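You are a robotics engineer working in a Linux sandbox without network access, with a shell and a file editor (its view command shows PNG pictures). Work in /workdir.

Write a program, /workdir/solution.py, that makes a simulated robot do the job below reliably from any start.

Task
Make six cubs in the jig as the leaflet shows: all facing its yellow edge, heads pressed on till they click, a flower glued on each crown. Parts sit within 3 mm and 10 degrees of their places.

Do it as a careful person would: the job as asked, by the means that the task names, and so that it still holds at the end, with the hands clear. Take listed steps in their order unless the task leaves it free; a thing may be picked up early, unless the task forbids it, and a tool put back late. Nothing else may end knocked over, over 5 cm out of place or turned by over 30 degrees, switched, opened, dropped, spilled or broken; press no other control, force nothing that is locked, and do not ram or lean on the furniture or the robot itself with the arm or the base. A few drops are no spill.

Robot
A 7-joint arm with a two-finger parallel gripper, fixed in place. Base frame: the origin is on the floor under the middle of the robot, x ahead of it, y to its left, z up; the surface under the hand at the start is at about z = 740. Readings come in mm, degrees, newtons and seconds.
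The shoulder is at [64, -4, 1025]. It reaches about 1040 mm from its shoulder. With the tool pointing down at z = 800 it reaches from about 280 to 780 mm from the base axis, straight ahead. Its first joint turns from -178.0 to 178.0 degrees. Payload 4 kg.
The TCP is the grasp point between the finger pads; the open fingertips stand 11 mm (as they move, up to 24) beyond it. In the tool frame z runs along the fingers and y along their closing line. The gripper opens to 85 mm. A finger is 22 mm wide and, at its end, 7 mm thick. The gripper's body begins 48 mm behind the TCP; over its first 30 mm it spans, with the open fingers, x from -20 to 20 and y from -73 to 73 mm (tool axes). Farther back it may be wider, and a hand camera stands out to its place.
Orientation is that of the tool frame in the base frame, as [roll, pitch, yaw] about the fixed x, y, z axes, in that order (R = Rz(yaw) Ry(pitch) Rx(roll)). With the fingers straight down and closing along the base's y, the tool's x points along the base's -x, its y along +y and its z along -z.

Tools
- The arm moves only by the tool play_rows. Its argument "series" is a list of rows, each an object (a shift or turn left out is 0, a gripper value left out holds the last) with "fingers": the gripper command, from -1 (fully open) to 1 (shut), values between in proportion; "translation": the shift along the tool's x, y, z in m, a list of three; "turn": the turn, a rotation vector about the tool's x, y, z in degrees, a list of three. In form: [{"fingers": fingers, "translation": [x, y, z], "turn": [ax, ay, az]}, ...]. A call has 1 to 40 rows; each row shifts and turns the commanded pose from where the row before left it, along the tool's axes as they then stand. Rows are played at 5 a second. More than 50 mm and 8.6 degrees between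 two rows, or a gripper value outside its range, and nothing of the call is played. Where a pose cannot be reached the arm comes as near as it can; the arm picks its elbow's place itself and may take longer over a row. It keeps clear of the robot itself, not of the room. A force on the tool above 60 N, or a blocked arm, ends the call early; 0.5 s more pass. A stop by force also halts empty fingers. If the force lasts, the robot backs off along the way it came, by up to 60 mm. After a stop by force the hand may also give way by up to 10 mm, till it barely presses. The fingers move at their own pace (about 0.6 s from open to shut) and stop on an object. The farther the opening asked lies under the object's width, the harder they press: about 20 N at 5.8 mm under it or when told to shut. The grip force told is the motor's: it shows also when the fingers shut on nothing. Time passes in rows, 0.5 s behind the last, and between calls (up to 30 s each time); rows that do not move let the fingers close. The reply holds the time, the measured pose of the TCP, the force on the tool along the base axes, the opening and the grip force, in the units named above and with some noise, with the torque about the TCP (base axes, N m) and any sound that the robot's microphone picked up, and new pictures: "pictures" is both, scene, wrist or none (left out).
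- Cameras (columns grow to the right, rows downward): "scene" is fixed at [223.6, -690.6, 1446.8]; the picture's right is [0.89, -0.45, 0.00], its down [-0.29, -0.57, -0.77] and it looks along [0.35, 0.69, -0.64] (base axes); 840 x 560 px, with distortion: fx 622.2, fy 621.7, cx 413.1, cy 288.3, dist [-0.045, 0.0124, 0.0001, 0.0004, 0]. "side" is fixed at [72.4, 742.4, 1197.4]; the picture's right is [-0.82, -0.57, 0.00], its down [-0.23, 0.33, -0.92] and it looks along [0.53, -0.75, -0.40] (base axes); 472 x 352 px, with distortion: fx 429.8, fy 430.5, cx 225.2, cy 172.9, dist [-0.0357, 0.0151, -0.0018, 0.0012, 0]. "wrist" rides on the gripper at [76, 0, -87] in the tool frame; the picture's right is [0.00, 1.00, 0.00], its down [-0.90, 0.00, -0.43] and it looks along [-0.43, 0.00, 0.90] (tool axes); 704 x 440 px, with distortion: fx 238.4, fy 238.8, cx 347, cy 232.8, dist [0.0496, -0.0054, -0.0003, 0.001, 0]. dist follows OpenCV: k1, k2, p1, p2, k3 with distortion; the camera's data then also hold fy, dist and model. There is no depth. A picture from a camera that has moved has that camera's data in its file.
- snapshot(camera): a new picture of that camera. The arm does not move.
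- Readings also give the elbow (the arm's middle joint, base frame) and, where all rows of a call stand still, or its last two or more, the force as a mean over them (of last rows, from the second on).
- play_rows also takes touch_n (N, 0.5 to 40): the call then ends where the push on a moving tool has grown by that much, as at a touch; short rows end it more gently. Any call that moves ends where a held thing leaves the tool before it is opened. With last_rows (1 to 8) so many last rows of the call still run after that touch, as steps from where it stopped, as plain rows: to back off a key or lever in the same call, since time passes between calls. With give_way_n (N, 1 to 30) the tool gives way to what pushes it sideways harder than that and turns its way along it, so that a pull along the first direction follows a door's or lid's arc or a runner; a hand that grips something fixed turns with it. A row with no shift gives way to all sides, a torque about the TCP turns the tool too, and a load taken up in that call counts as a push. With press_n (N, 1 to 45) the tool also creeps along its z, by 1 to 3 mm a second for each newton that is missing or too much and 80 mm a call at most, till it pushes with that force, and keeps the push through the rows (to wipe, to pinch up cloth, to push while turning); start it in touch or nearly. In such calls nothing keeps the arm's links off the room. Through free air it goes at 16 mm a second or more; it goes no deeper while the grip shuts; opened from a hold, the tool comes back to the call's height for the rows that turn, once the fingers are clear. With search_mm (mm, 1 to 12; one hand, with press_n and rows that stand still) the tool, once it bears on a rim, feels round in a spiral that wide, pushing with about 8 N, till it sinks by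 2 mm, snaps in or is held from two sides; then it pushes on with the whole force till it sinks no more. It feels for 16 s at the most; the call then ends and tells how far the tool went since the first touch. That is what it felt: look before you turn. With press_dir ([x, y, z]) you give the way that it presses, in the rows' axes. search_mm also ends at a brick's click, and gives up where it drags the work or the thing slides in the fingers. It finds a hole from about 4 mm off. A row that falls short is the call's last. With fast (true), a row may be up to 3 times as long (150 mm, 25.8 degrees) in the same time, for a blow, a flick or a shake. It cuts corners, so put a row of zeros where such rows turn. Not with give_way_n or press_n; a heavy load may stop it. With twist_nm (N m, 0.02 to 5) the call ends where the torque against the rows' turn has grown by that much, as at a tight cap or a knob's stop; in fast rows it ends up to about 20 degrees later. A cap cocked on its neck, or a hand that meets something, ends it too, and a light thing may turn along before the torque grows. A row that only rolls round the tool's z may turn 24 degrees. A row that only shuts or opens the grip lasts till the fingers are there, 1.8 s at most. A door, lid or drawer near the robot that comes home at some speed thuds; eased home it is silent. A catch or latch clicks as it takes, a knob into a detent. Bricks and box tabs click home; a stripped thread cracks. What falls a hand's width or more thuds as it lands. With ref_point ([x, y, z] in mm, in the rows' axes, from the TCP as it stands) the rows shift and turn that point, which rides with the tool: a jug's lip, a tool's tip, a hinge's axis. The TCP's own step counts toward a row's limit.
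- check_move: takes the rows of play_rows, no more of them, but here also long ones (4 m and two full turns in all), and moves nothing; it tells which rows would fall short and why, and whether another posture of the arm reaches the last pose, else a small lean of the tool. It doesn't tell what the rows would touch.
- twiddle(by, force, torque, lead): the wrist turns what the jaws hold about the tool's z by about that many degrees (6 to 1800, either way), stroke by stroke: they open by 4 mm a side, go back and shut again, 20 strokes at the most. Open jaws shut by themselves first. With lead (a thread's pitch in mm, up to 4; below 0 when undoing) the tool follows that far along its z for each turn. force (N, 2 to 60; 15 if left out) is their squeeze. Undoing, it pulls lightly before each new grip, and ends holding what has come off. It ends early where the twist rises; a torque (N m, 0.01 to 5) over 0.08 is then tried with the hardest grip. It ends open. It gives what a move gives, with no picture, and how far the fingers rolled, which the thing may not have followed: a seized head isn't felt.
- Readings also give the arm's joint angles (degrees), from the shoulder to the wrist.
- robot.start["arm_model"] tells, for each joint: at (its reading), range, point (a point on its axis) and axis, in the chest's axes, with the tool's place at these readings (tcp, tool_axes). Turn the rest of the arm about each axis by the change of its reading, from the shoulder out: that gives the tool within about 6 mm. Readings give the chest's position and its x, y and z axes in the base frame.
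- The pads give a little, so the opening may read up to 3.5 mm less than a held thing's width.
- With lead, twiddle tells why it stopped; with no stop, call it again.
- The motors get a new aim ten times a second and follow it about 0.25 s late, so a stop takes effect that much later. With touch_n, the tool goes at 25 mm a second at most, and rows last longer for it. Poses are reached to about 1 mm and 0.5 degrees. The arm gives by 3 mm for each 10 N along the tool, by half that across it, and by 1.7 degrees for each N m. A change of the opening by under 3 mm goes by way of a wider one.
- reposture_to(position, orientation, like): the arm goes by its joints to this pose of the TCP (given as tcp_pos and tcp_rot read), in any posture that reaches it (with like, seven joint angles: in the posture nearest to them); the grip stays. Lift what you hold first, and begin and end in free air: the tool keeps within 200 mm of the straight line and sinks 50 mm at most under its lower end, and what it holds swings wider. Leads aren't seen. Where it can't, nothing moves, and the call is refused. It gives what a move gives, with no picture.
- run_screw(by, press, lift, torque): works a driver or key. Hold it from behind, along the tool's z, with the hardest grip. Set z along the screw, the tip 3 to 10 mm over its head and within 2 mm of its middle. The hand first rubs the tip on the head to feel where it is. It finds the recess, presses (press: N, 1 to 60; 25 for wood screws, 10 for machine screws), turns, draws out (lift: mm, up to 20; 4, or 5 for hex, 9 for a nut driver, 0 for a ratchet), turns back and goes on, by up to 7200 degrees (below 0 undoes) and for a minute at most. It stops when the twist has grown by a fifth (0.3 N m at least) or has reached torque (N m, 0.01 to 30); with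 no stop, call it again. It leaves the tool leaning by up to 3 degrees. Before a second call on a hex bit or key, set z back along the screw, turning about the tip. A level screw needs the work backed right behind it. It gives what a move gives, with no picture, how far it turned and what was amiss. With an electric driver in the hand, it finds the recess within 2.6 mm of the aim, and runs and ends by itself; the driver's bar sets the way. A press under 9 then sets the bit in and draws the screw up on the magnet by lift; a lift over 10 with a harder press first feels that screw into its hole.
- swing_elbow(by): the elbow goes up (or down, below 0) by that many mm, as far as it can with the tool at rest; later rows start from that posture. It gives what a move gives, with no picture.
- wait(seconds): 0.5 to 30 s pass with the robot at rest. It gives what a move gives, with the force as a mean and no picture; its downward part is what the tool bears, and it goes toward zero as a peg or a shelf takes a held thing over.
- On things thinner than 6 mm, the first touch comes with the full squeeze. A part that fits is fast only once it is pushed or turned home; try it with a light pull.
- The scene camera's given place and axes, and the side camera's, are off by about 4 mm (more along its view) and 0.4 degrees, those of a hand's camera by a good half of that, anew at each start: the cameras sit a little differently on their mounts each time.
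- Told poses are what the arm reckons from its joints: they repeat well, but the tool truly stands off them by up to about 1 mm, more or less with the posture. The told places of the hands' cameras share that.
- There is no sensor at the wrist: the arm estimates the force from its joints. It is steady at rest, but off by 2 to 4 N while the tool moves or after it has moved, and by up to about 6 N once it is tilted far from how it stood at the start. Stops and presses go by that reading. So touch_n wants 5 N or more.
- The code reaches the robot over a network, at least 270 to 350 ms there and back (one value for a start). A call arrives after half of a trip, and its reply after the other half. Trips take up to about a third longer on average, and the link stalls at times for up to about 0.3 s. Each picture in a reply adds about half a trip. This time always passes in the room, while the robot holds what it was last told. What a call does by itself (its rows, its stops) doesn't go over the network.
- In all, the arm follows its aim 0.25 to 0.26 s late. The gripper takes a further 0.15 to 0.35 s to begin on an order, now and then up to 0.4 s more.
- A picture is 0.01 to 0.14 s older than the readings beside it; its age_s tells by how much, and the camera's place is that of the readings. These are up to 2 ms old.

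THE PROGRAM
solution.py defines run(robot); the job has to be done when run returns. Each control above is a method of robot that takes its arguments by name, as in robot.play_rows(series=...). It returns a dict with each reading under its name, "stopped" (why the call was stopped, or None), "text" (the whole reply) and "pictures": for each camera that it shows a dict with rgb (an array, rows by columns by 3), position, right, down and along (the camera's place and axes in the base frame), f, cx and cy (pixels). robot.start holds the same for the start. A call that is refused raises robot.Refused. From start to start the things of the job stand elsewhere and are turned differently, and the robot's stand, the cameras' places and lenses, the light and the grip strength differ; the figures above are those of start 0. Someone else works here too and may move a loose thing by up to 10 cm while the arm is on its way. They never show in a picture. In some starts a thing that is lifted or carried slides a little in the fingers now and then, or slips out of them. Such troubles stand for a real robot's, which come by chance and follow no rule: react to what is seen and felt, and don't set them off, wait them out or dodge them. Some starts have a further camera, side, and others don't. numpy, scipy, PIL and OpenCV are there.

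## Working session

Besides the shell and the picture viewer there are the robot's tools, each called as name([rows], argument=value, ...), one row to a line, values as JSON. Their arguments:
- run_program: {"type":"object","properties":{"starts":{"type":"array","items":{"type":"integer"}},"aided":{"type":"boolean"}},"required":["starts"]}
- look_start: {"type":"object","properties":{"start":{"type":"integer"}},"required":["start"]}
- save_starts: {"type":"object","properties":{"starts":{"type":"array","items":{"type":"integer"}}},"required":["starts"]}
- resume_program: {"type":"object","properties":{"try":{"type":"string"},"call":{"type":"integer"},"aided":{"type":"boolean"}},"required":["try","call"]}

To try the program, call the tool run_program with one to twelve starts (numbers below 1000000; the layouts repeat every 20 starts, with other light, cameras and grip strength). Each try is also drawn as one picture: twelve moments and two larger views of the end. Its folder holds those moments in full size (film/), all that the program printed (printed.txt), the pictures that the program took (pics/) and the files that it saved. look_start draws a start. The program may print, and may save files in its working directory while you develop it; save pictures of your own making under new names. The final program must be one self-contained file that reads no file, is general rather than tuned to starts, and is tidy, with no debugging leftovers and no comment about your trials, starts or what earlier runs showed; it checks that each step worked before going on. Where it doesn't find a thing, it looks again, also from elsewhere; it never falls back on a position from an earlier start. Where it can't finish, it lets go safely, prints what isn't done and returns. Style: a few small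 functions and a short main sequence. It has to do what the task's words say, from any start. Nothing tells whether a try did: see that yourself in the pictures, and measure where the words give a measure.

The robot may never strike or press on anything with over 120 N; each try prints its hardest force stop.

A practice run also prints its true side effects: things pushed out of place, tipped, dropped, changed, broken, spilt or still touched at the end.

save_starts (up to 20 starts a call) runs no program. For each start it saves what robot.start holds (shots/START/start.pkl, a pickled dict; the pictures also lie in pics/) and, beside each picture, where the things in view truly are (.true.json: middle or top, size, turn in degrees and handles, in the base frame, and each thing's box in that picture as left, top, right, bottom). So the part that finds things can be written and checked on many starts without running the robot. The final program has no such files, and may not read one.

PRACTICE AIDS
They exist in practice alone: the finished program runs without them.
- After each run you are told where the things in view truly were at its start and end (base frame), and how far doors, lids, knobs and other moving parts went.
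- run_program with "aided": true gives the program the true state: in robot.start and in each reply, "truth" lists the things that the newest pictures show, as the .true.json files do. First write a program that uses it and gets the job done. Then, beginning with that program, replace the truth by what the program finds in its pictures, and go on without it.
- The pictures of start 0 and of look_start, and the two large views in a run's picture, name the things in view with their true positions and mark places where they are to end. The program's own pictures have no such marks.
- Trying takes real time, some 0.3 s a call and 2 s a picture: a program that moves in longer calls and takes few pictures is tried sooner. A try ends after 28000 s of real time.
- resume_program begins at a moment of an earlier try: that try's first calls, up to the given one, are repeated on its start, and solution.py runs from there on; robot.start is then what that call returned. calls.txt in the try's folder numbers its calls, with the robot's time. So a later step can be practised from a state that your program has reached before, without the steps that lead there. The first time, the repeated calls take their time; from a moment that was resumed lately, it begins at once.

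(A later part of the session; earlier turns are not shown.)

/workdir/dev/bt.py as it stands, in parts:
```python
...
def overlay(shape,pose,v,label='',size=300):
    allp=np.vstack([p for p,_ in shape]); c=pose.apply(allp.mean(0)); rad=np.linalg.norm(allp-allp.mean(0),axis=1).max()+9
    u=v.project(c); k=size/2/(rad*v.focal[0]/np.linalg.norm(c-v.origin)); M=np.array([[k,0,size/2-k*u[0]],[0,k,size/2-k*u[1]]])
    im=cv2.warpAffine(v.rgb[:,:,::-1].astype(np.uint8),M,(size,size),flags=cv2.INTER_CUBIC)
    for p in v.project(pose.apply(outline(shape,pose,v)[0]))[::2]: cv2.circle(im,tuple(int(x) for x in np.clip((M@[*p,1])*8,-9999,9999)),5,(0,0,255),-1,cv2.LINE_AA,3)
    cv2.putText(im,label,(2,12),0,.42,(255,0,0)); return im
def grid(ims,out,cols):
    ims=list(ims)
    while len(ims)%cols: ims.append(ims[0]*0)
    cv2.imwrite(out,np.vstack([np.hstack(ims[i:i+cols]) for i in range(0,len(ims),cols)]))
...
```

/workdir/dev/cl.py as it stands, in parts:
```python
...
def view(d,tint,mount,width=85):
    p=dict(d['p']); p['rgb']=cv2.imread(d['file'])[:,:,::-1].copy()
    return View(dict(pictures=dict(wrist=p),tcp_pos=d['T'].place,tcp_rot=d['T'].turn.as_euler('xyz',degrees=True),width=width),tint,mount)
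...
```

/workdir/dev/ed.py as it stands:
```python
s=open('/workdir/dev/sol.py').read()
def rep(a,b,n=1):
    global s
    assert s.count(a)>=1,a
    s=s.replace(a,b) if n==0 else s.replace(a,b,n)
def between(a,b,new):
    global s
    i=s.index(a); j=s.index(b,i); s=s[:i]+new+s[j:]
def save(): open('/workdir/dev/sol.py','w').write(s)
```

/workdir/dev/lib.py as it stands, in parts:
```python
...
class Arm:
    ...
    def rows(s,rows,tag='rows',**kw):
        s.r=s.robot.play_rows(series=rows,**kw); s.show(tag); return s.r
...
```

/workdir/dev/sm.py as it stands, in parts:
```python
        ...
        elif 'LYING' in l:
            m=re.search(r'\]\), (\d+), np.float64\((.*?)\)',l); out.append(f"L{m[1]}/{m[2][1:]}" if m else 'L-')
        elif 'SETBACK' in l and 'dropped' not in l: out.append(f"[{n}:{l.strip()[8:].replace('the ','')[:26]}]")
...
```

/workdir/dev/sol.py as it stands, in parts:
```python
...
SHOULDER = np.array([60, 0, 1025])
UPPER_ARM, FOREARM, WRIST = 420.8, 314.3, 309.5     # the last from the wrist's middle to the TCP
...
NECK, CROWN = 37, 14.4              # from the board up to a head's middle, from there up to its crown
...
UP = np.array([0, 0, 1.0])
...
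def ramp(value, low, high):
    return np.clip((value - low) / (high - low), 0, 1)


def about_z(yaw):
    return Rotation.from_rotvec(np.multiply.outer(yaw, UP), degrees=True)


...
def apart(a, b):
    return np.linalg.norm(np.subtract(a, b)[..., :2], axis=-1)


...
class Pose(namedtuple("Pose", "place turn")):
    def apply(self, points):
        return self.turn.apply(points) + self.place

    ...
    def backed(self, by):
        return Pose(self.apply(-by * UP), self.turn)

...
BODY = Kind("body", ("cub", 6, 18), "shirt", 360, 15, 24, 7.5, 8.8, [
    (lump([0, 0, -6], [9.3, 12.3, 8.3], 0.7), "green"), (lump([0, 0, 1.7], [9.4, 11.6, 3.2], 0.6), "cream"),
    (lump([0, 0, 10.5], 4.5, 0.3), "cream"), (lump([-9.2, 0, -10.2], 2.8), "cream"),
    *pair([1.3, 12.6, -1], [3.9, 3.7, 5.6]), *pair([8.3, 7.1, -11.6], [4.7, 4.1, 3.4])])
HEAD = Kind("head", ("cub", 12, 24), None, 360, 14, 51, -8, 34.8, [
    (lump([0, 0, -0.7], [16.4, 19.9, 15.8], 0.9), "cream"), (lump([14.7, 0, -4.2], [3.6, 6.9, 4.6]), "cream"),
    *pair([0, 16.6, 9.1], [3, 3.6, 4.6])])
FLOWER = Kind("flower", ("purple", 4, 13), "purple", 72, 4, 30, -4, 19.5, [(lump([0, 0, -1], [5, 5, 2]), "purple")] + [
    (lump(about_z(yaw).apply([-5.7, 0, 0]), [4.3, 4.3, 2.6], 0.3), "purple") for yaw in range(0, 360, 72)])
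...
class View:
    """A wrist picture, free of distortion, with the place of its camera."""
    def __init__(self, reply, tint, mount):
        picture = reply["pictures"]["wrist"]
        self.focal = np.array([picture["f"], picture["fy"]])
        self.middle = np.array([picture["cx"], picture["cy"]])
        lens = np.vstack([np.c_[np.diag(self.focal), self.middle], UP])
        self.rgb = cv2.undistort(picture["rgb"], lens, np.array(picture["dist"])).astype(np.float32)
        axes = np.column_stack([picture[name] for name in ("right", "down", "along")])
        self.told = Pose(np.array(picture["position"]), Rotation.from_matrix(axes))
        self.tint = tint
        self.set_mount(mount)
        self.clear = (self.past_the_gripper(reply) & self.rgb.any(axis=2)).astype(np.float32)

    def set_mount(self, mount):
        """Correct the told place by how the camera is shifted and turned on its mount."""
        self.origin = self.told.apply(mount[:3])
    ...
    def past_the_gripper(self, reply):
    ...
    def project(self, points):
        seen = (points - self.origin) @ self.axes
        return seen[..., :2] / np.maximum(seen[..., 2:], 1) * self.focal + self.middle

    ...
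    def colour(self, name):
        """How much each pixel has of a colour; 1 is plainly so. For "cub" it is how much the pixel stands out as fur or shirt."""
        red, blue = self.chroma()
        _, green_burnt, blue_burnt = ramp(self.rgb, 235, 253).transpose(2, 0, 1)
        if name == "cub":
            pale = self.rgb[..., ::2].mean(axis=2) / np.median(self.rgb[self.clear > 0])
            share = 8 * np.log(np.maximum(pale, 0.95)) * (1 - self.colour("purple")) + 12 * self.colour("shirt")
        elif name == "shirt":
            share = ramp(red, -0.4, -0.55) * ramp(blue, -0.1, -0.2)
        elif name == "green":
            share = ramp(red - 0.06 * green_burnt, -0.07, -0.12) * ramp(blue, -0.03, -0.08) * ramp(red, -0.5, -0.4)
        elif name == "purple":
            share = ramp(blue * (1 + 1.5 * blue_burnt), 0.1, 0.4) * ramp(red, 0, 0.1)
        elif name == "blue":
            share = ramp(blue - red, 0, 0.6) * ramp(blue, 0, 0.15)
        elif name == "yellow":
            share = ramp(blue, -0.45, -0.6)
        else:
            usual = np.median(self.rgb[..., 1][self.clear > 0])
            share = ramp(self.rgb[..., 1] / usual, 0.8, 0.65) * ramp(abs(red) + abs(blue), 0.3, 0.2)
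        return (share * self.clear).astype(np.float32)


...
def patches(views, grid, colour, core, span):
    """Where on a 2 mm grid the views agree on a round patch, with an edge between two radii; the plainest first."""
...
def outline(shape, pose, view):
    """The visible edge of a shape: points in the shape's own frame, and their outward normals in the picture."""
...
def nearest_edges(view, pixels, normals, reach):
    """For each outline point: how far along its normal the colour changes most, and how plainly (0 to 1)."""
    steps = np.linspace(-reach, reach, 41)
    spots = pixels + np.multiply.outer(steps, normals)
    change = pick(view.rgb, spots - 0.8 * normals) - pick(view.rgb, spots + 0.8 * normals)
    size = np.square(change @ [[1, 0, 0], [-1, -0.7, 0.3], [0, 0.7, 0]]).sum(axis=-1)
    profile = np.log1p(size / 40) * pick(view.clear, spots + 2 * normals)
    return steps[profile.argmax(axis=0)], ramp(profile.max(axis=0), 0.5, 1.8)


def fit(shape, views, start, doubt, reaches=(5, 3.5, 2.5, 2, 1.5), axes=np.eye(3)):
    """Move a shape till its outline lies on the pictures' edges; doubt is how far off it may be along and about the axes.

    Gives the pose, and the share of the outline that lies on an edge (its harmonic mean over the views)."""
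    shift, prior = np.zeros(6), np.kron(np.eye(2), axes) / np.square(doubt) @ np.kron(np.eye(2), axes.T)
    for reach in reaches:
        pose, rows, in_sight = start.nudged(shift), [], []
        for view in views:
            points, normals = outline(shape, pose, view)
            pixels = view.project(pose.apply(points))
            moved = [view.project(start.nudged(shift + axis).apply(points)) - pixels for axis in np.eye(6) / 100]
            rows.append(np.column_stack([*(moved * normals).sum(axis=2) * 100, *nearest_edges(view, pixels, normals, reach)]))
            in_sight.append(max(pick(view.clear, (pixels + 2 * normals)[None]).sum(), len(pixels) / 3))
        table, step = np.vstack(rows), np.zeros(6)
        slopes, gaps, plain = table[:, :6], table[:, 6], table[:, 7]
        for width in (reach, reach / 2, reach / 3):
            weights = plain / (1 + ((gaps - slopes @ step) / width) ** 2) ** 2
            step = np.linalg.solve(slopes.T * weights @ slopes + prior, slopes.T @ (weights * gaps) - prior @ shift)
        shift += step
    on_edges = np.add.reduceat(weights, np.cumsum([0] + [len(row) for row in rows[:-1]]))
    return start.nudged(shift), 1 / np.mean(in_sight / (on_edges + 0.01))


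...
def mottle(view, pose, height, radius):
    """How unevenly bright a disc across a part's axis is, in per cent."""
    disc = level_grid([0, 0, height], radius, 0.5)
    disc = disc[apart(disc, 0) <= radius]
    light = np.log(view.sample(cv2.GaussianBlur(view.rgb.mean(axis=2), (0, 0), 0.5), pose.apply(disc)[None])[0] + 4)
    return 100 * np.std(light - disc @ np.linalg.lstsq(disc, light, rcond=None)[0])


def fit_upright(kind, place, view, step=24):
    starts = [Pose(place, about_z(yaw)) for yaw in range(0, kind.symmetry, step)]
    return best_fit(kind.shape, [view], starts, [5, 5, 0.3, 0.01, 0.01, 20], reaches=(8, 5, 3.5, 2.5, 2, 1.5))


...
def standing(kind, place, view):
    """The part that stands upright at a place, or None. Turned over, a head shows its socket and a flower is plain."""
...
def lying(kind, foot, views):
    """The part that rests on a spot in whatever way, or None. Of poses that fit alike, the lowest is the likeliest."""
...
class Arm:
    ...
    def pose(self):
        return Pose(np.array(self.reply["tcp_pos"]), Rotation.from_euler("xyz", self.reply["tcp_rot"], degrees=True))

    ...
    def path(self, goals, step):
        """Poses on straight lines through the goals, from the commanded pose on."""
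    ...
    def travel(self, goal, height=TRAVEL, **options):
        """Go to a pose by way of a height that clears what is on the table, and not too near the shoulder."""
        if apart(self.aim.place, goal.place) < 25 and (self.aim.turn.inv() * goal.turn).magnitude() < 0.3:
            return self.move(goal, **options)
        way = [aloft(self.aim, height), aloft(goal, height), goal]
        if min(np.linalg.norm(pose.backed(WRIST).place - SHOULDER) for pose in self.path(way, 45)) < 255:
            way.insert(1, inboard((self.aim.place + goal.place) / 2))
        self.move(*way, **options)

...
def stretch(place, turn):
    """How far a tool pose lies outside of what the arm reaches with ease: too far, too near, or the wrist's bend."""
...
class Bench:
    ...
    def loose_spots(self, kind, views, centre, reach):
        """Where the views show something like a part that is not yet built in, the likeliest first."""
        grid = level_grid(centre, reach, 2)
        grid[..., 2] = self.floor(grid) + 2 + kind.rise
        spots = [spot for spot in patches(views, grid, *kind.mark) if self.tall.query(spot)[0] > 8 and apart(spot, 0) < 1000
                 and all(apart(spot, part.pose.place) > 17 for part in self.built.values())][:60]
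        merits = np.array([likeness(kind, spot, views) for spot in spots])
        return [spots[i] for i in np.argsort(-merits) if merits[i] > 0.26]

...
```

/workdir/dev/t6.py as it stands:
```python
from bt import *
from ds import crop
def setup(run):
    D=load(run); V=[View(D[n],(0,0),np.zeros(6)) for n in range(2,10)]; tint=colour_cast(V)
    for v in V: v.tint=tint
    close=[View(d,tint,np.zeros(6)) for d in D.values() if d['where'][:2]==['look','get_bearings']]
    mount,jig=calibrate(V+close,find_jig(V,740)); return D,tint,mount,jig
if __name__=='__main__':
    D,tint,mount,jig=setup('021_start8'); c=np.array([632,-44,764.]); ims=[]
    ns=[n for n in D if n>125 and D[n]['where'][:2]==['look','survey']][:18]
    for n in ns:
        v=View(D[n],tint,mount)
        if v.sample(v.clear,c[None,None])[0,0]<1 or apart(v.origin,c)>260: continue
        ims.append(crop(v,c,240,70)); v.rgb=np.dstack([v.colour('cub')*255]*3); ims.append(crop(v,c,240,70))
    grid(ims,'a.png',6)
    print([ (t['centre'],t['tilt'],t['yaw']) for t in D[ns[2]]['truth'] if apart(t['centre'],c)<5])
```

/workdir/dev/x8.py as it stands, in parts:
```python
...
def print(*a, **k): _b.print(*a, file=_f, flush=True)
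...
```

```bash
cd /workdir/dev; cat > e.py <<'E'
from ed import *
rep('''        """Go to a pose by way of a height that clears what is on the table, and not too near the shoulder."""''','''        """Go to a pose by way of a height that clears what is on the table, with a detour if the straight way is hard to reach."""''')
rep('''        if min(np.linalg.norm(pose.backed(WRIST).place - SHOULDER) for pose in self.path(way, 45)) < 255:
''','''        if max(stretch(*pose) for pose in self.path(way, 45)) > max(stretch(*pose) for pose in [self.aim, *way]) + 12:
''')
rep('''        spots = [spot for spot in patches(views, grid, *kind.mark) if self.tall.query(spot)[0] > 8 and apart(spot, 0) < 1000
''','''        spots = [spot for spot in patches(views, grid, *kind.mark)
                 if apart(spot, 0) < 1000 and self.tall.query([*spot[:2], self.table + 10])[0] > 4.5
''')
save()
E
python e.py; python lint.py; grep -E "fit fit_upright flower.*true|LYING flower" ../runs/042_start66/dbg.txt | sed 's/array//; s/np.float64//g; s/np.//; s/[(),]//g; s/  */ /g; s/fit fit_upright flower//' | awk '/LYING/{print p; print} {p=$0}' | cut -c1-120 | head -60; ls ../runs/042_start66/*.jpg | wc -l
```

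```text
unused {'run'}
135 1108
  [650.6 166.4 746. ] yaw 29.0 lean 0.0 share 0.34 | true [649.0 166.0 744.0] yaw 171 tilt 0 err [1.6 0.4 2. ] 2
 LYING flower [649.8 166.2 745. ] 0 0.41
  [424.8 6.4 746. ] yaw 68.5 lean 0.0 share 0.32 | true [424.0 5.0 744.0] yaw 72 tilt 0 err [0.8 1.4 2. ] -3
 LYING flower [424.5 4.6 746. ] 163 0.45
  [424. -12.9 746. ] yaw 59.0 lean 0.0 share 0.30 | true [424.0 -13.0 744.0] yaw 105 tilt 180 err [0. 0.1 2. ] 26
 LYING flower [424.3 -13.3 745.9] 157 0.38
  [421.4 6.1 746. ] yaw 36.7 lean 0.0 share 0.26 | true [422.0 7.0 750.0] yaw 74 tilt 90 err [-0.6 -0.9 -4. ] 35
 LYING flower [422.3 6.9 750.8] 96 0.31
  [434.5 -64.7 746. ] yaw 30.2 lean 0.0 share 0.30 | true [435.0 -65.0 744.0] yaw 38 tilt 0 err [-0.5 0.3 2. ] -8
 LYING flower [434.8 -64.3 744.7] 0 0.43
  [781.4 27.5 746. ] yaw 69.1 lean 0.0 share 0.37 | true [781.0 27.0 744.0] yaw -75 tilt 0 err [0.4 0.5 2. ] 0
 LYING flower [781.3 27. 746.4] 22 0.54
  [741.6 228.9 746. ] yaw 26.5 lean 0.0 share 0.31 | true [741.0 228.0 744.0] yaw 97 tilt 0 err [0.6 0.9 2. ] 1
 LYING flower [741.3 229.1 748. ] 23 0.47
  [418. -62.5 746. ] yaw -20.3 lean 0.0 share 0.26 | true [417.0 -63.0 744.0] yaw 117 tilt 0 err [1. 0.5 2. ] 7
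 LYING flower [417.8 -63.6 746. ] 17 0.44
  [424. 8.4 746. ] yaw 33.5 lean 0.0 share 0.25 | true [423.0 7.0 744.0] yaw 99 tilt 0 err [1. 1.4 2. ] 7
 LYING flower [424. 7.1 745.4] 24 0.4
  [424.2 11.1 746. ] yaw 27.8 lean 0.0 share 0.34 | true [424.0 10.0 744.0] yaw 94 tilt 0 err [0.2 1.1 2. ] 6
 LYING flower [424.1 10.8 744.8] 0 0.44
  [445.9 181.6 746. ] yaw 40.7 lean 0.0 share 0.36 | true [445.0 180.0 744.0] yaw 46 tilt 0 err [0.9 1.6 2. ] -5
 LYING flower [443.6 183.5 749.3] 58 0.37
  [399.1 94.2 746. ] yaw -18.1 lean 0.0 share 0.30 | true [398.0 93.0 744.0] yaw 122 tilt 0 err [1.1 1.2 2. ] 4
 LYING flower [399. 94. 744.6] 173 0.41
  [420.9 56.4 746. ] yaw 42.8 lean 0.0 share 0.32 | true [422.0 56.0 750.0] yaw -174 tilt 90 err [-1.1 0.4 -4. ] 1
 LYING flower [422.4 56.4 749.7] 77 0.4
  [424.9 -42.9 746. ] yaw 29.3 lean 0.0 share 0.25 | true [424.0 -44.0 744.0] yaw 144 tilt 180 err [0.9 1.1 2. ] 29
 LYING flower [424.5 -43.9 745.2] 170 0.43
  [420.7 -43.3 746. ] yaw 66.2 lean 0.0 share 0.25 | true [420.0 -44.0 744.0] yaw -1 tilt 0 err [0.7 0.7 2. ] -5
 LYING flower [420.5 -44.8 746.1] 164 0.4
  [420.8 -43.3 746. ] yaw 66.7 lean 0.0 share 0.25 | true [420.0 -44.0 744.0] yaw -1 tilt 0 err [0.8 0.7 2. ] -4
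 LYING flower [420.4 -44.6 746.1] 162 0.4
  [ 436.3 -107.3 746. ] yaw 18.6 lean 0.0 share 0.29 | true [436.0 -106.0 750.0] yaw -124 tilt 90 err [ 0.3 -1.3 -4. ] -
 LYING flower [ 435.5 -107.1 753.4] 21 0.3
  [428.6 -43.2 746. ] yaw 23.1 lean 0.0 share 0.24 | true [428.0 -44.0 744.0] yaw -150 tilt 180 err [0.6 0.8 2. ] 29
 LYING flower [428.4 -44.1 745.3] 168 0.42
  [ 448.4 -156.5 746. ] yaw 34.5 lean 0.0 share 0.34 | true [448.0 -157.0 744.0] yaw -152 tilt 180 err [0.4 0.5 2. ] -30
 LYING flower [ 448. -157.3 745.9] 162 0.43
  [ 427. -190.4 746. ] yaw -5.0 lean 0.0 share 0.25 | true [427.0 -191.0 744.0] yaw -83 tilt 0 err [-0. 0.6 2. ] 6
 LYING flower [ 426.9 -190.8 745.1] 0 0.4
  [448.2 179.3 746. ] yaw 48.2 lean 0.0 share 0.31 | true [447.0 178.0 744.0] yaw 48 tilt 0 err [1.2 1.3 2. ] 0
 LYING flower [445.8 181.4 749.4] 59 0.43
  [446.4 179.3 746. ] yaw 50.8 lean 0.0 share 0.30 | true [445.0 178.0 744.0] yaw 53 tilt 0 err [1.4 1.3 2. ] -2
 LYING flower [444.1 181.3 749.8] 60 0.41
  [447.2 179.6 746. ] yaw 49.4 lean 0.0 share 0.31 | true [446.0 178.0 744.0] yaw 51 tilt 0 err [1.2 1.6 2. ] -2
 LYING flower [445. 181.6 749.8] 58 0.39
  [424.2 -28.7 746. ] yaw 75.4 lean 0.0 share 0.31 | true [424.0 -29.0 744.0] yaw 12 tilt 0 err [0.2 0.3 2. ] -9
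 LYING flower [423.9 -27.6 745.4] 30 0.43
  [ 438.9 -104.1 746. ] yaw 42.2 lean 0.0 share 0.34 | true [438.0 -105.0 744.0] yaw 40 tilt 0 err [0.9 0.9 2. ] 2
 LYING flower [ 437.7 -105.2 746.3] 163 0.43
13
```

```bash
cd /workdir/dev; cat > r11.py <<'E'
from cl import *
ims=[]
for run in ('042_start66','034_start1008','042_start77'):
    D,tint,mount,jig=setup(run); k=0; seen=[]
    for n,d in D.items():
        if d['where'][:2]!=['look','examine']: continue
        v=View(d,tint,mount)
        for t in d['truth']:
            c=np.array(t['centre'],float)
            if 'flower' in t['name'] and apart(c,v.origin)<25 and c[2]<750 and t['tilt'] in (0,180) and k<(8 if '66' in run else 2) and all(apart(c,s)>10 for s in seen):
                seen.append(c); k+=1
                pose,share=fit_upright(FLOWER,np.r_[c[:2],746],v)
                pts,nrm=outline(FLOWER.shape,pose,v); gaps,plain=nearest_edges(v,v.project(pose.apply(pts)),nrm,2)
                print(run,n,t['tilt'],'share %.2f gap %.2f sd %.2f plain %.2f mottle %.1f'%(share,np.median(gaps),np.std(gaps),plain.mean(),mottle(v,pose,2,5.5)))
                ims.append(overlay(FLOWER.shape,pose,v,f'{run[9:]} t{t["tilt"]} {share:.2f}',220))
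grid(ims,'a.png',6)
E
python r11.py
```

```text
042_start66 173 0 share 0.27 gap 0.70 sd 0.67 plain 1.00 mottle 2.8
042_start66 184 0 share 0.28 gap 0.80 sd 0.65 plain 1.00 mottle 2.5
042_start66 432 0 share 0.31 gap 0.70 sd 0.83 plain 1.00 mottle 2.9
042_start66 433 0 share 0.35 gap 0.60 sd 0.52 plain 1.00 mottle 3.4
042_start66 468 0 share 0.45 gap 0.30 sd 0.70 plain 1.00 mottle 3.2
042_start66 479 0 share 0.31 gap 0.60 sd 0.76 plain 1.00 mottle 3.1
042_start66 492 180 share 0.30 gap 0.75 sd 0.70 plain 1.00 mottle 0.4
042_start66 521 0 share 0.30 gap 0.60 sd 0.47 plain 1.00 mottle 3.7
034_start1008 236 0 share 0.67 gap -0.10 sd 0.32 plain 1.00 mottle 7.3
034_start1008 247 0 share 0.69 gap 0.20 sd 0.25 plain 1.00 mottle 4.7
042_start77 265 0 share 0.87 gap -0.10 sd 0.34 plain 1.00 mottle 8.9
042_start77 276 0 share 0.88 gap 0.00 sd 0.17 plain 1.00 mottle 5.7
```

View /workdir/dev/a.png

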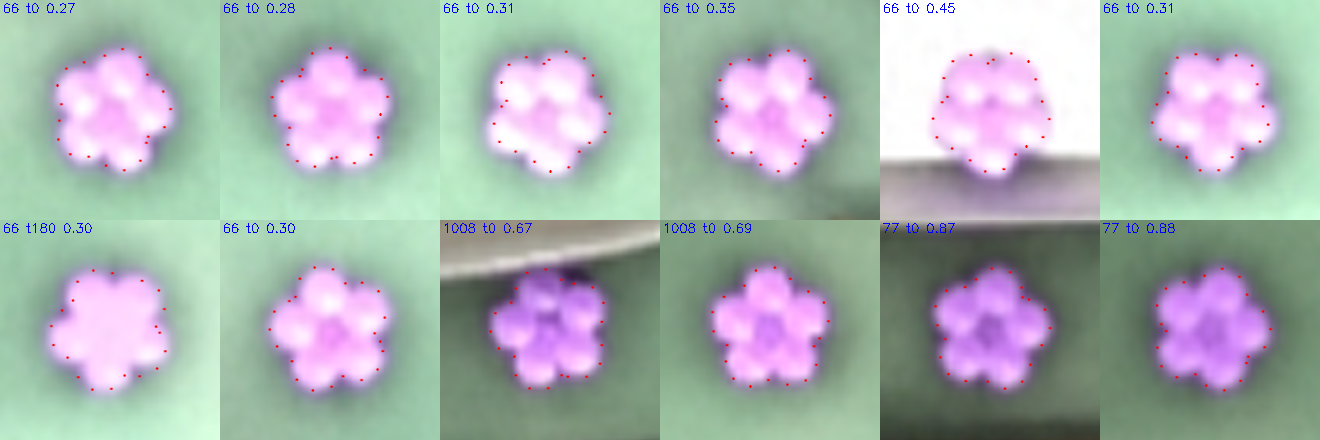

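```bash
cd /workdir/dev; cat > r12.py <<'E'
from cl import *
from multiprocessing import Pool
K={'body':BODY,'head':HEAD,'flower':FLOWER}
def one(run):
    D,tint,mount,jig=setup(run); out=[]
    for n,d in D.items():
        if d['where'][:2]!=['look','examine']: continue
        v=None
        for t in d['truth']:
            c=np.array(t['centre'],float); k=K.get(t['name'].split()[-1])
            if k and apart(c,d['pictures']['wrist']['position'])<25 and c[2]<762 and t['tilt']==0 and c[2]-k.rise<742:
                v=v or View(d,tint,mount)
                pose,share=fit(k.shape,[v],Pose(c+2*UP,about_z(t['yaw']-90)),[5,5,.3,.01,.01,20])
                pts,nrm=outline(k.shape,pose,v); gaps,plain=nearest_edges(v,v.project(pose.apply(pts)),nrm,2)
                out.append((k.name,np.median(v.rgb[...,1][v.clear>0]),np.median(gaps[plain>.5]),share,mottle(v,pose,CROWN,10) if k is HEAD else mottle(v,pose,2,5.5)))
    return out
if __name__=='__main__':
    R=sum(Pool(2).map(one,['042_start66','041_start66','034_start1008','034_start1113','034_start1080','034_start1114','042_start77','041_start61','042_start79','041_start73']),[])
    for k in K:
        X=np.array([r[1:] for r in R if r[0]==k]); print(k)
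        for lo in range(90,250,20):
            m=(X[:,0]>=lo)&(X[:,0]<lo+20)
            if m.any(): print('  ',lo,m.sum(),'gap %.2f share %.2f (min %.2f) mottle %.1f (%.1f..%.1f)'%(np.median(X[m,1]),np.median(X[m,2]),X[m,2].min(),np.median(X[m,3]),X[m,3].min(),X[m,3].max()))
E
python r12.py
```

```text
body
   90 6 gap 0.05 share 0.63 (min 0.59) mottle 9.2 (6.2..9.6)
   110 3 gap 0.00 share 0.65 (min 0.63) mottle 6.7 (4.9..10.3)
   130 10 gap 0.00 share 0.66 (min 0.56) mottle 4.8 (3.7..5.4)
   150 26 gap 0.00 share 0.68 (min 0.58) mottle 4.1 (2.5..7.1)
   170 13 gap 0.00 share 0.69 (min 0.57) mottle 1.7 (0.8..4.7)
   190 7 gap 0.10 share 0.64 (min 0.49) mottle 0.4 (0.2..1.9)
   210 14 gap 0.30 share 0.50 (min 0.36) mottle 0.2 (0.1..0.3)
   230 5 gap 0.30 share 0.49 (min 0.47) mottle 0.2 (0.2..0.2)
head
   90 8 gap -0.15 share 0.68 (min 0.62) mottle 3.4 (2.1..4.2)
   110 2 gap -0.17 share 0.67 (min 0.64) mottle 3.6 (3.5..3.6)
   130 2 gap -0.10 share 0.73 (min 0.72) mottle 1.2 (1.0..1.3)
   150 17 gap -0.10 share 0.72 (min 0.66) mottle 0.7 (0.3..1.1)
   170 14 gap -0.05 share 0.72 (min 0.69) mottle 0.7 (0.1..2.3)
   190 7 gap 0.00 share 0.76 (min 0.70) mottle 0.2 (0.2..0.2)
   210 3 gap 0.20 share 0.65 (min 0.63) mottle 0.2 (0.2..0.3)
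   230 4 gap 0.20 share 0.63 (min 0.58) mottle 0.2 (0.2..0.2)
flower
   90 9 gap -0.20 share 0.72 (min 0.67) mottle 8.0 (5.6..10.4)
   110 3 gap -0.10 share 0.81 (min 0.74) mottle 6.5 (6.1..8.2)
   130 7 gap 0.10 share 0.77 (min 0.74) mottle 6.7 (6.4..7.4)
   150 36 gap 0.10 share 0.75 (min 0.42) mottle 5.6 (3.9..27.2)
   170 26 gap 0.20 share 0.70 (min 0.44) mottle 4.7 (2.9..7.3)
   190 11 gap 0.40 share 0.42 (min 0.21) mottle 3.6 (2.9..5.4)
   210 23 gap 0.65 share 0.29 (min 0.21) mottle 3.2 (2.5..4.1)
   230 11 gap 0.80 share 0.25 (min 0.17) mottle 2.9 (2.5..3.4)
```

```bash
cd /workdir/dev; cat > e.py <<'E'
from ed import *
rep('''        self.clear = (self.past_the_gripper(reply) & self.rgb.any(axis=2)).astype(np.float32)
''','''        self.clear = (self.past_the_gripper(reply) & self.rgb.any(axis=2)).astype(np.float32)
        self.brightness = np.median(self.rgb[..., 1][self.clear > 0])
        self.glare = ramp(self.brightness, 170, 235)        # overexposed, things swell and lose their relief
''')
rep('''            usual = np.median(self.rgb[..., 1][self.clear > 0])
            share = ramp(self.rgb[..., 1] / usual, 0.8, 0.65)''','''            share = ramp(self.rgb[..., 1] / self.brightness, 0.8, 0.65)''')
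rep("return steps[profile.argmax(axis=0)], ramp(","return steps[profile.argmax(axis=0)] - view.glare / 2, ramp(")
rep("return 100 * np.std(light","return 100 * (1 + view.glare) * np.std(light")
save()
E
python e.py; python lint.py; python r12.py | awk '$1>=170 || /^[a-z]/'; cat > r13.py <<'E'
from cl import *
from multiprocessing import Pool
D,tint,mount,jig=setup('042_start66'); ns=list(D); J=[]
for i,n in enumerate(ns[:-2]):
    d=D[n]
    if d['where'][:2]==['look','examine'] and D[ns[i+2]]['where'][:2]==['look','look_round']:
        T=[t for t in d['truth'] if apart(t['centre'],d['pictures']['wrist']['position'])<30]
        if T: J.append((i,T[0]))
def one(j):
    i,t=j; k={'body':BODY,'head':HEAD,'flower':FLOWER}[t['name'].split()[-1]]; V=[View(D[ns[i+a]],tint,mount) for a in range(3)]
    spot=np.r_[t['centre'][:2],742+k.rise]; s=standing(k,spot,V[0]); p=s or (lying(k,spot-k.rise*UP,V) if t['tilt'] else None)
    return f"{k.name[0]}{t['tilt']}:{'S' if s else 'L'}{p and round(p.pose.lean)}/{p and round(p.share,2)}"
print(*Pool(2).map(one,J))
E
python r13.py
```

```text
unused {'run'}
135 1109
body
   170 13 gap -0.05 share 0.68 (min 0.59) mottle 1.8 (0.9..4.9)
   190 7 gap -0.07 share 0.62 (min 0.60) mottle 0.6 (0.4..2.6)
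   210 14 gap -0.03 share 0.60 (min 0.52) mottle 0.4 (0.2..0.6)
   230 5 gap -0.17 share 0.59 (min 0.55) mottle 0.4 (0.3..0.5)
head
   170 14 gap -0.13 share 0.69 (min 0.55) mottle 0.8 (0.1..2.3)
   190 7 gap -0.20 share 0.62 (min 0.54) mottle 0.3 (0.2..0.4)
   210 3 gap -0.22 share 0.61 (min 0.54) mottle 0.4 (0.4..0.5)
   230 4 gap -0.25 share 0.55 (min 0.49) mottle 0.4 (0.4..0.5)
flower
   170 26 gap 0.13 share 0.73 (min 0.49) mottle 5.5 (3.7..8.3)
   190 11 gap 0.22 share 0.64 (min 0.31) mottle 5.6 (4.4..7.8)
   210 23 gap 0.32 share 0.48 (min 0.26) mottle 5.4 (4.6..7.4)
   230 11 gap 0.30 share 0.50 (min 0.33) mottle 6.1 (5.2..6.9)
b0:S0/0.47 b0:S0/0.62 b0:S0/0.63 h0:S0/0.65 h0:S0/0.68 h0:S0/0.63 h0:S0/0.66 f0:LNone/None f0:S0/0.65 f0:S0/0.51 f180:L179/0.61 f90:L86/0.34 f0:S0/0.58 f0:S0/0.48 f180:L153/0.43 f0:LNone/None f0:S0/0.73 f0:S0/0.61 f0:S0/0.71 f0:LNone/None f0:LNone/None f0:S0/0.61 f180:LNone/None f90:L80/0.41 f180:L179/0.66 f0:S0/0.54 f0:S0/0.66 f90:L88/0.31 f180:L178/0.68 f180:L175/0.68 f0:S0/0.65 f0:S0/0.5 f0:LNone/None f180:L167/0.53 f180:L160/0.45 f180:LNone/None f0:LNone/None f0:S0/0.66 f0:S0/0.53 f180:L169/0.46 f180:L174/0.44 f180:L163/0.49 f180:L155/0.42 f180:L160/0.47 f180:L158/0.48
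```

```bash
cd /workdir/dev; cat > e.py <<'E'
from ed import *
rep("return steps[profile.argmax(axis=0)] - view.glare / 2, ramp(","return steps[profile.argmax(axis=0)], ramp(")
rep('''            rows.append(np.column_stack([*(moved * normals).sum(axis=2) * 100, *nearest_edges(view, pixels, normals, reach)]))
''','''            gaps, plain = nearest_edges(view, pixels, normals, reach)
            swell = view.glare * (0.8 if shape is FLOWER.shape else 0.25)
            rows.append(np.column_stack([*(moved * normals).sum(axis=2) * 100, gaps - swell, plain]))
''')
save()
E
python e.py; python lint.py; python r12.py | awk '$1>=170 || /^[a-z]/'; python r13.py
```

```text
unused {'run'}
135 1111
body
   170 13 gap 0.00 share 0.69 (min 0.57) mottle 1.8 (0.9..4.9)
   190 7 gap 0.20 share 0.68 (min 0.57) mottle 0.6 (0.4..2.6)
   210 14 gap 0.30 share 0.59 (min 0.52) mottle 0.4 (0.2..0.6)
   230 5 gap 0.30 share 0.63 (min 0.60) mottle 0.4 (0.3..0.5)
head
   170 14 gap -0.10 share 0.72 (min 0.62) mottle 0.8 (0.1..2.3)
   190 7 gap 0.00 share 0.71 (min 0.64) mottle 0.3 (0.2..0.4)
   210 3 gap 0.20 share 0.73 (min 0.72) mottle 0.4 (0.4..0.5)
   230 4 gap 0.25 share 0.71 (min 0.65) mottle 0.4 (0.4..0.5)
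flower
   170 26 gap 0.20 share 0.74 (min 0.55) mottle 5.5 (3.7..8.2)
   190 11 gap 0.30 share 0.65 (min 0.49) mottle 5.6 (4.4..7.8)
   210 23 gap 0.70 share 0.63 (min 0.54) mottle 5.4 (4.6..7.4)
   230 11 gap 0.80 share 0.70 (min 0.58) mottle 6.2 (5.2..6.9)
b0:LNone/None b0:S0/0.6 b0:S0/0.54 h0:S0/0.54 h0:S0/0.65 h0:S0/0.57 h0:S0/0.6 f0:S0/0.61 f0:S0/0.73 f0:S0/0.71 f180:L177/0.64 f90:L91/0.46 f0:S0/0.67 f0:S0/0.64 f180:L152/0.38 f0:S0/0.58 f0:S0/0.71 f0:S0/0.72 f0:S0/0.7 f0:S0/0.66 f0:S0/0.65 f0:S0/0.76 f180:LNone/None f90:L82/0.39 f180:L176/0.65 f0:S0/0.75 f0:S0/0.73 f90:L87/0.41 f180:L177/0.66 f180:L171/0.55 f0:S0/0.75 f0:S0/0.7 f0:S0/0.59 f180:L155/0.5 f180:L154/0.38 f180:LNone/None f0:S0/0.63 f0:S0/0.68 f0:S0/0.76 f180:L158/0.38 f180:L157/0.38 f180:L155/0.42 f180:L155/0.36 f180:L156/0.37 f180:L154/0.44
```

```bash
cd /workdir/dev; ls; cp sol.py sol_v10.py; cat mk.py; wc -l sol.py; python lint.py
```

```text
P.pkl
S.pkl
__pycache__
a.png
b.png
bt.py
bz.py
c1.py
c2.py
c3.py
c4.py
c5.py
cal.pkl
cal0.pkl
cam.py
cl.py
clean_v6.py
dabs.py
dbg.txt
dr.py
ds.py
e.py
e1.py
e2.py
e3.py
e4.py
ed.py
ev.py
ev2.py
ev3.py
ev4.py
f.sh
fl1.py
gt.py
gt2.py
hs.py
kin.py
lf.py
lib.py
lint.py
m0.png
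m1.png
m2.png
m3.png
m4.png
mk.py
mont.py
per.py
pk.py
q1.py
q2.py
q3.py
q4.py
q5.py
q6.py
r1.py
r10.py
r11.py
r12.py
r13.py
r2.py
r3.py
r4.py
r5.py
r6.py
r7.py
r8.py
r9.py
shg.py
shp.py
sm.py
sol.py
sol_v1.py
sol_v2.py
sol_v3.py
sol_v4.py
sol_v5.py
sol_v6.py
sol_v7.py
sol_v8.py
sol_v9.py
sv.py
t1.py
t10.py
t11.py
t12.py
t13.py
t2.py
t3.py
t4.py
t5.py
t6.py
t7.py
t8.py
t9.py
tail.py
two.py
us.py
v.py
x1.py
x2.py
x3.py
x4.py
x5.py
x6.py
x7.py
x8.py
import sys
s=open('/workdir/dev/sol.py').read()
if 'final' not in sys.argv: s+=open('/workdir/dev/tail.py').read()
for f in sys.argv[1:]:
    if f.endswith('.py'): s+=open('/workdir/dev/'+f).read()
open('/workdir/solution.py','w').write(s)
1111 sol.py
unused {'run'}
135 1111
```

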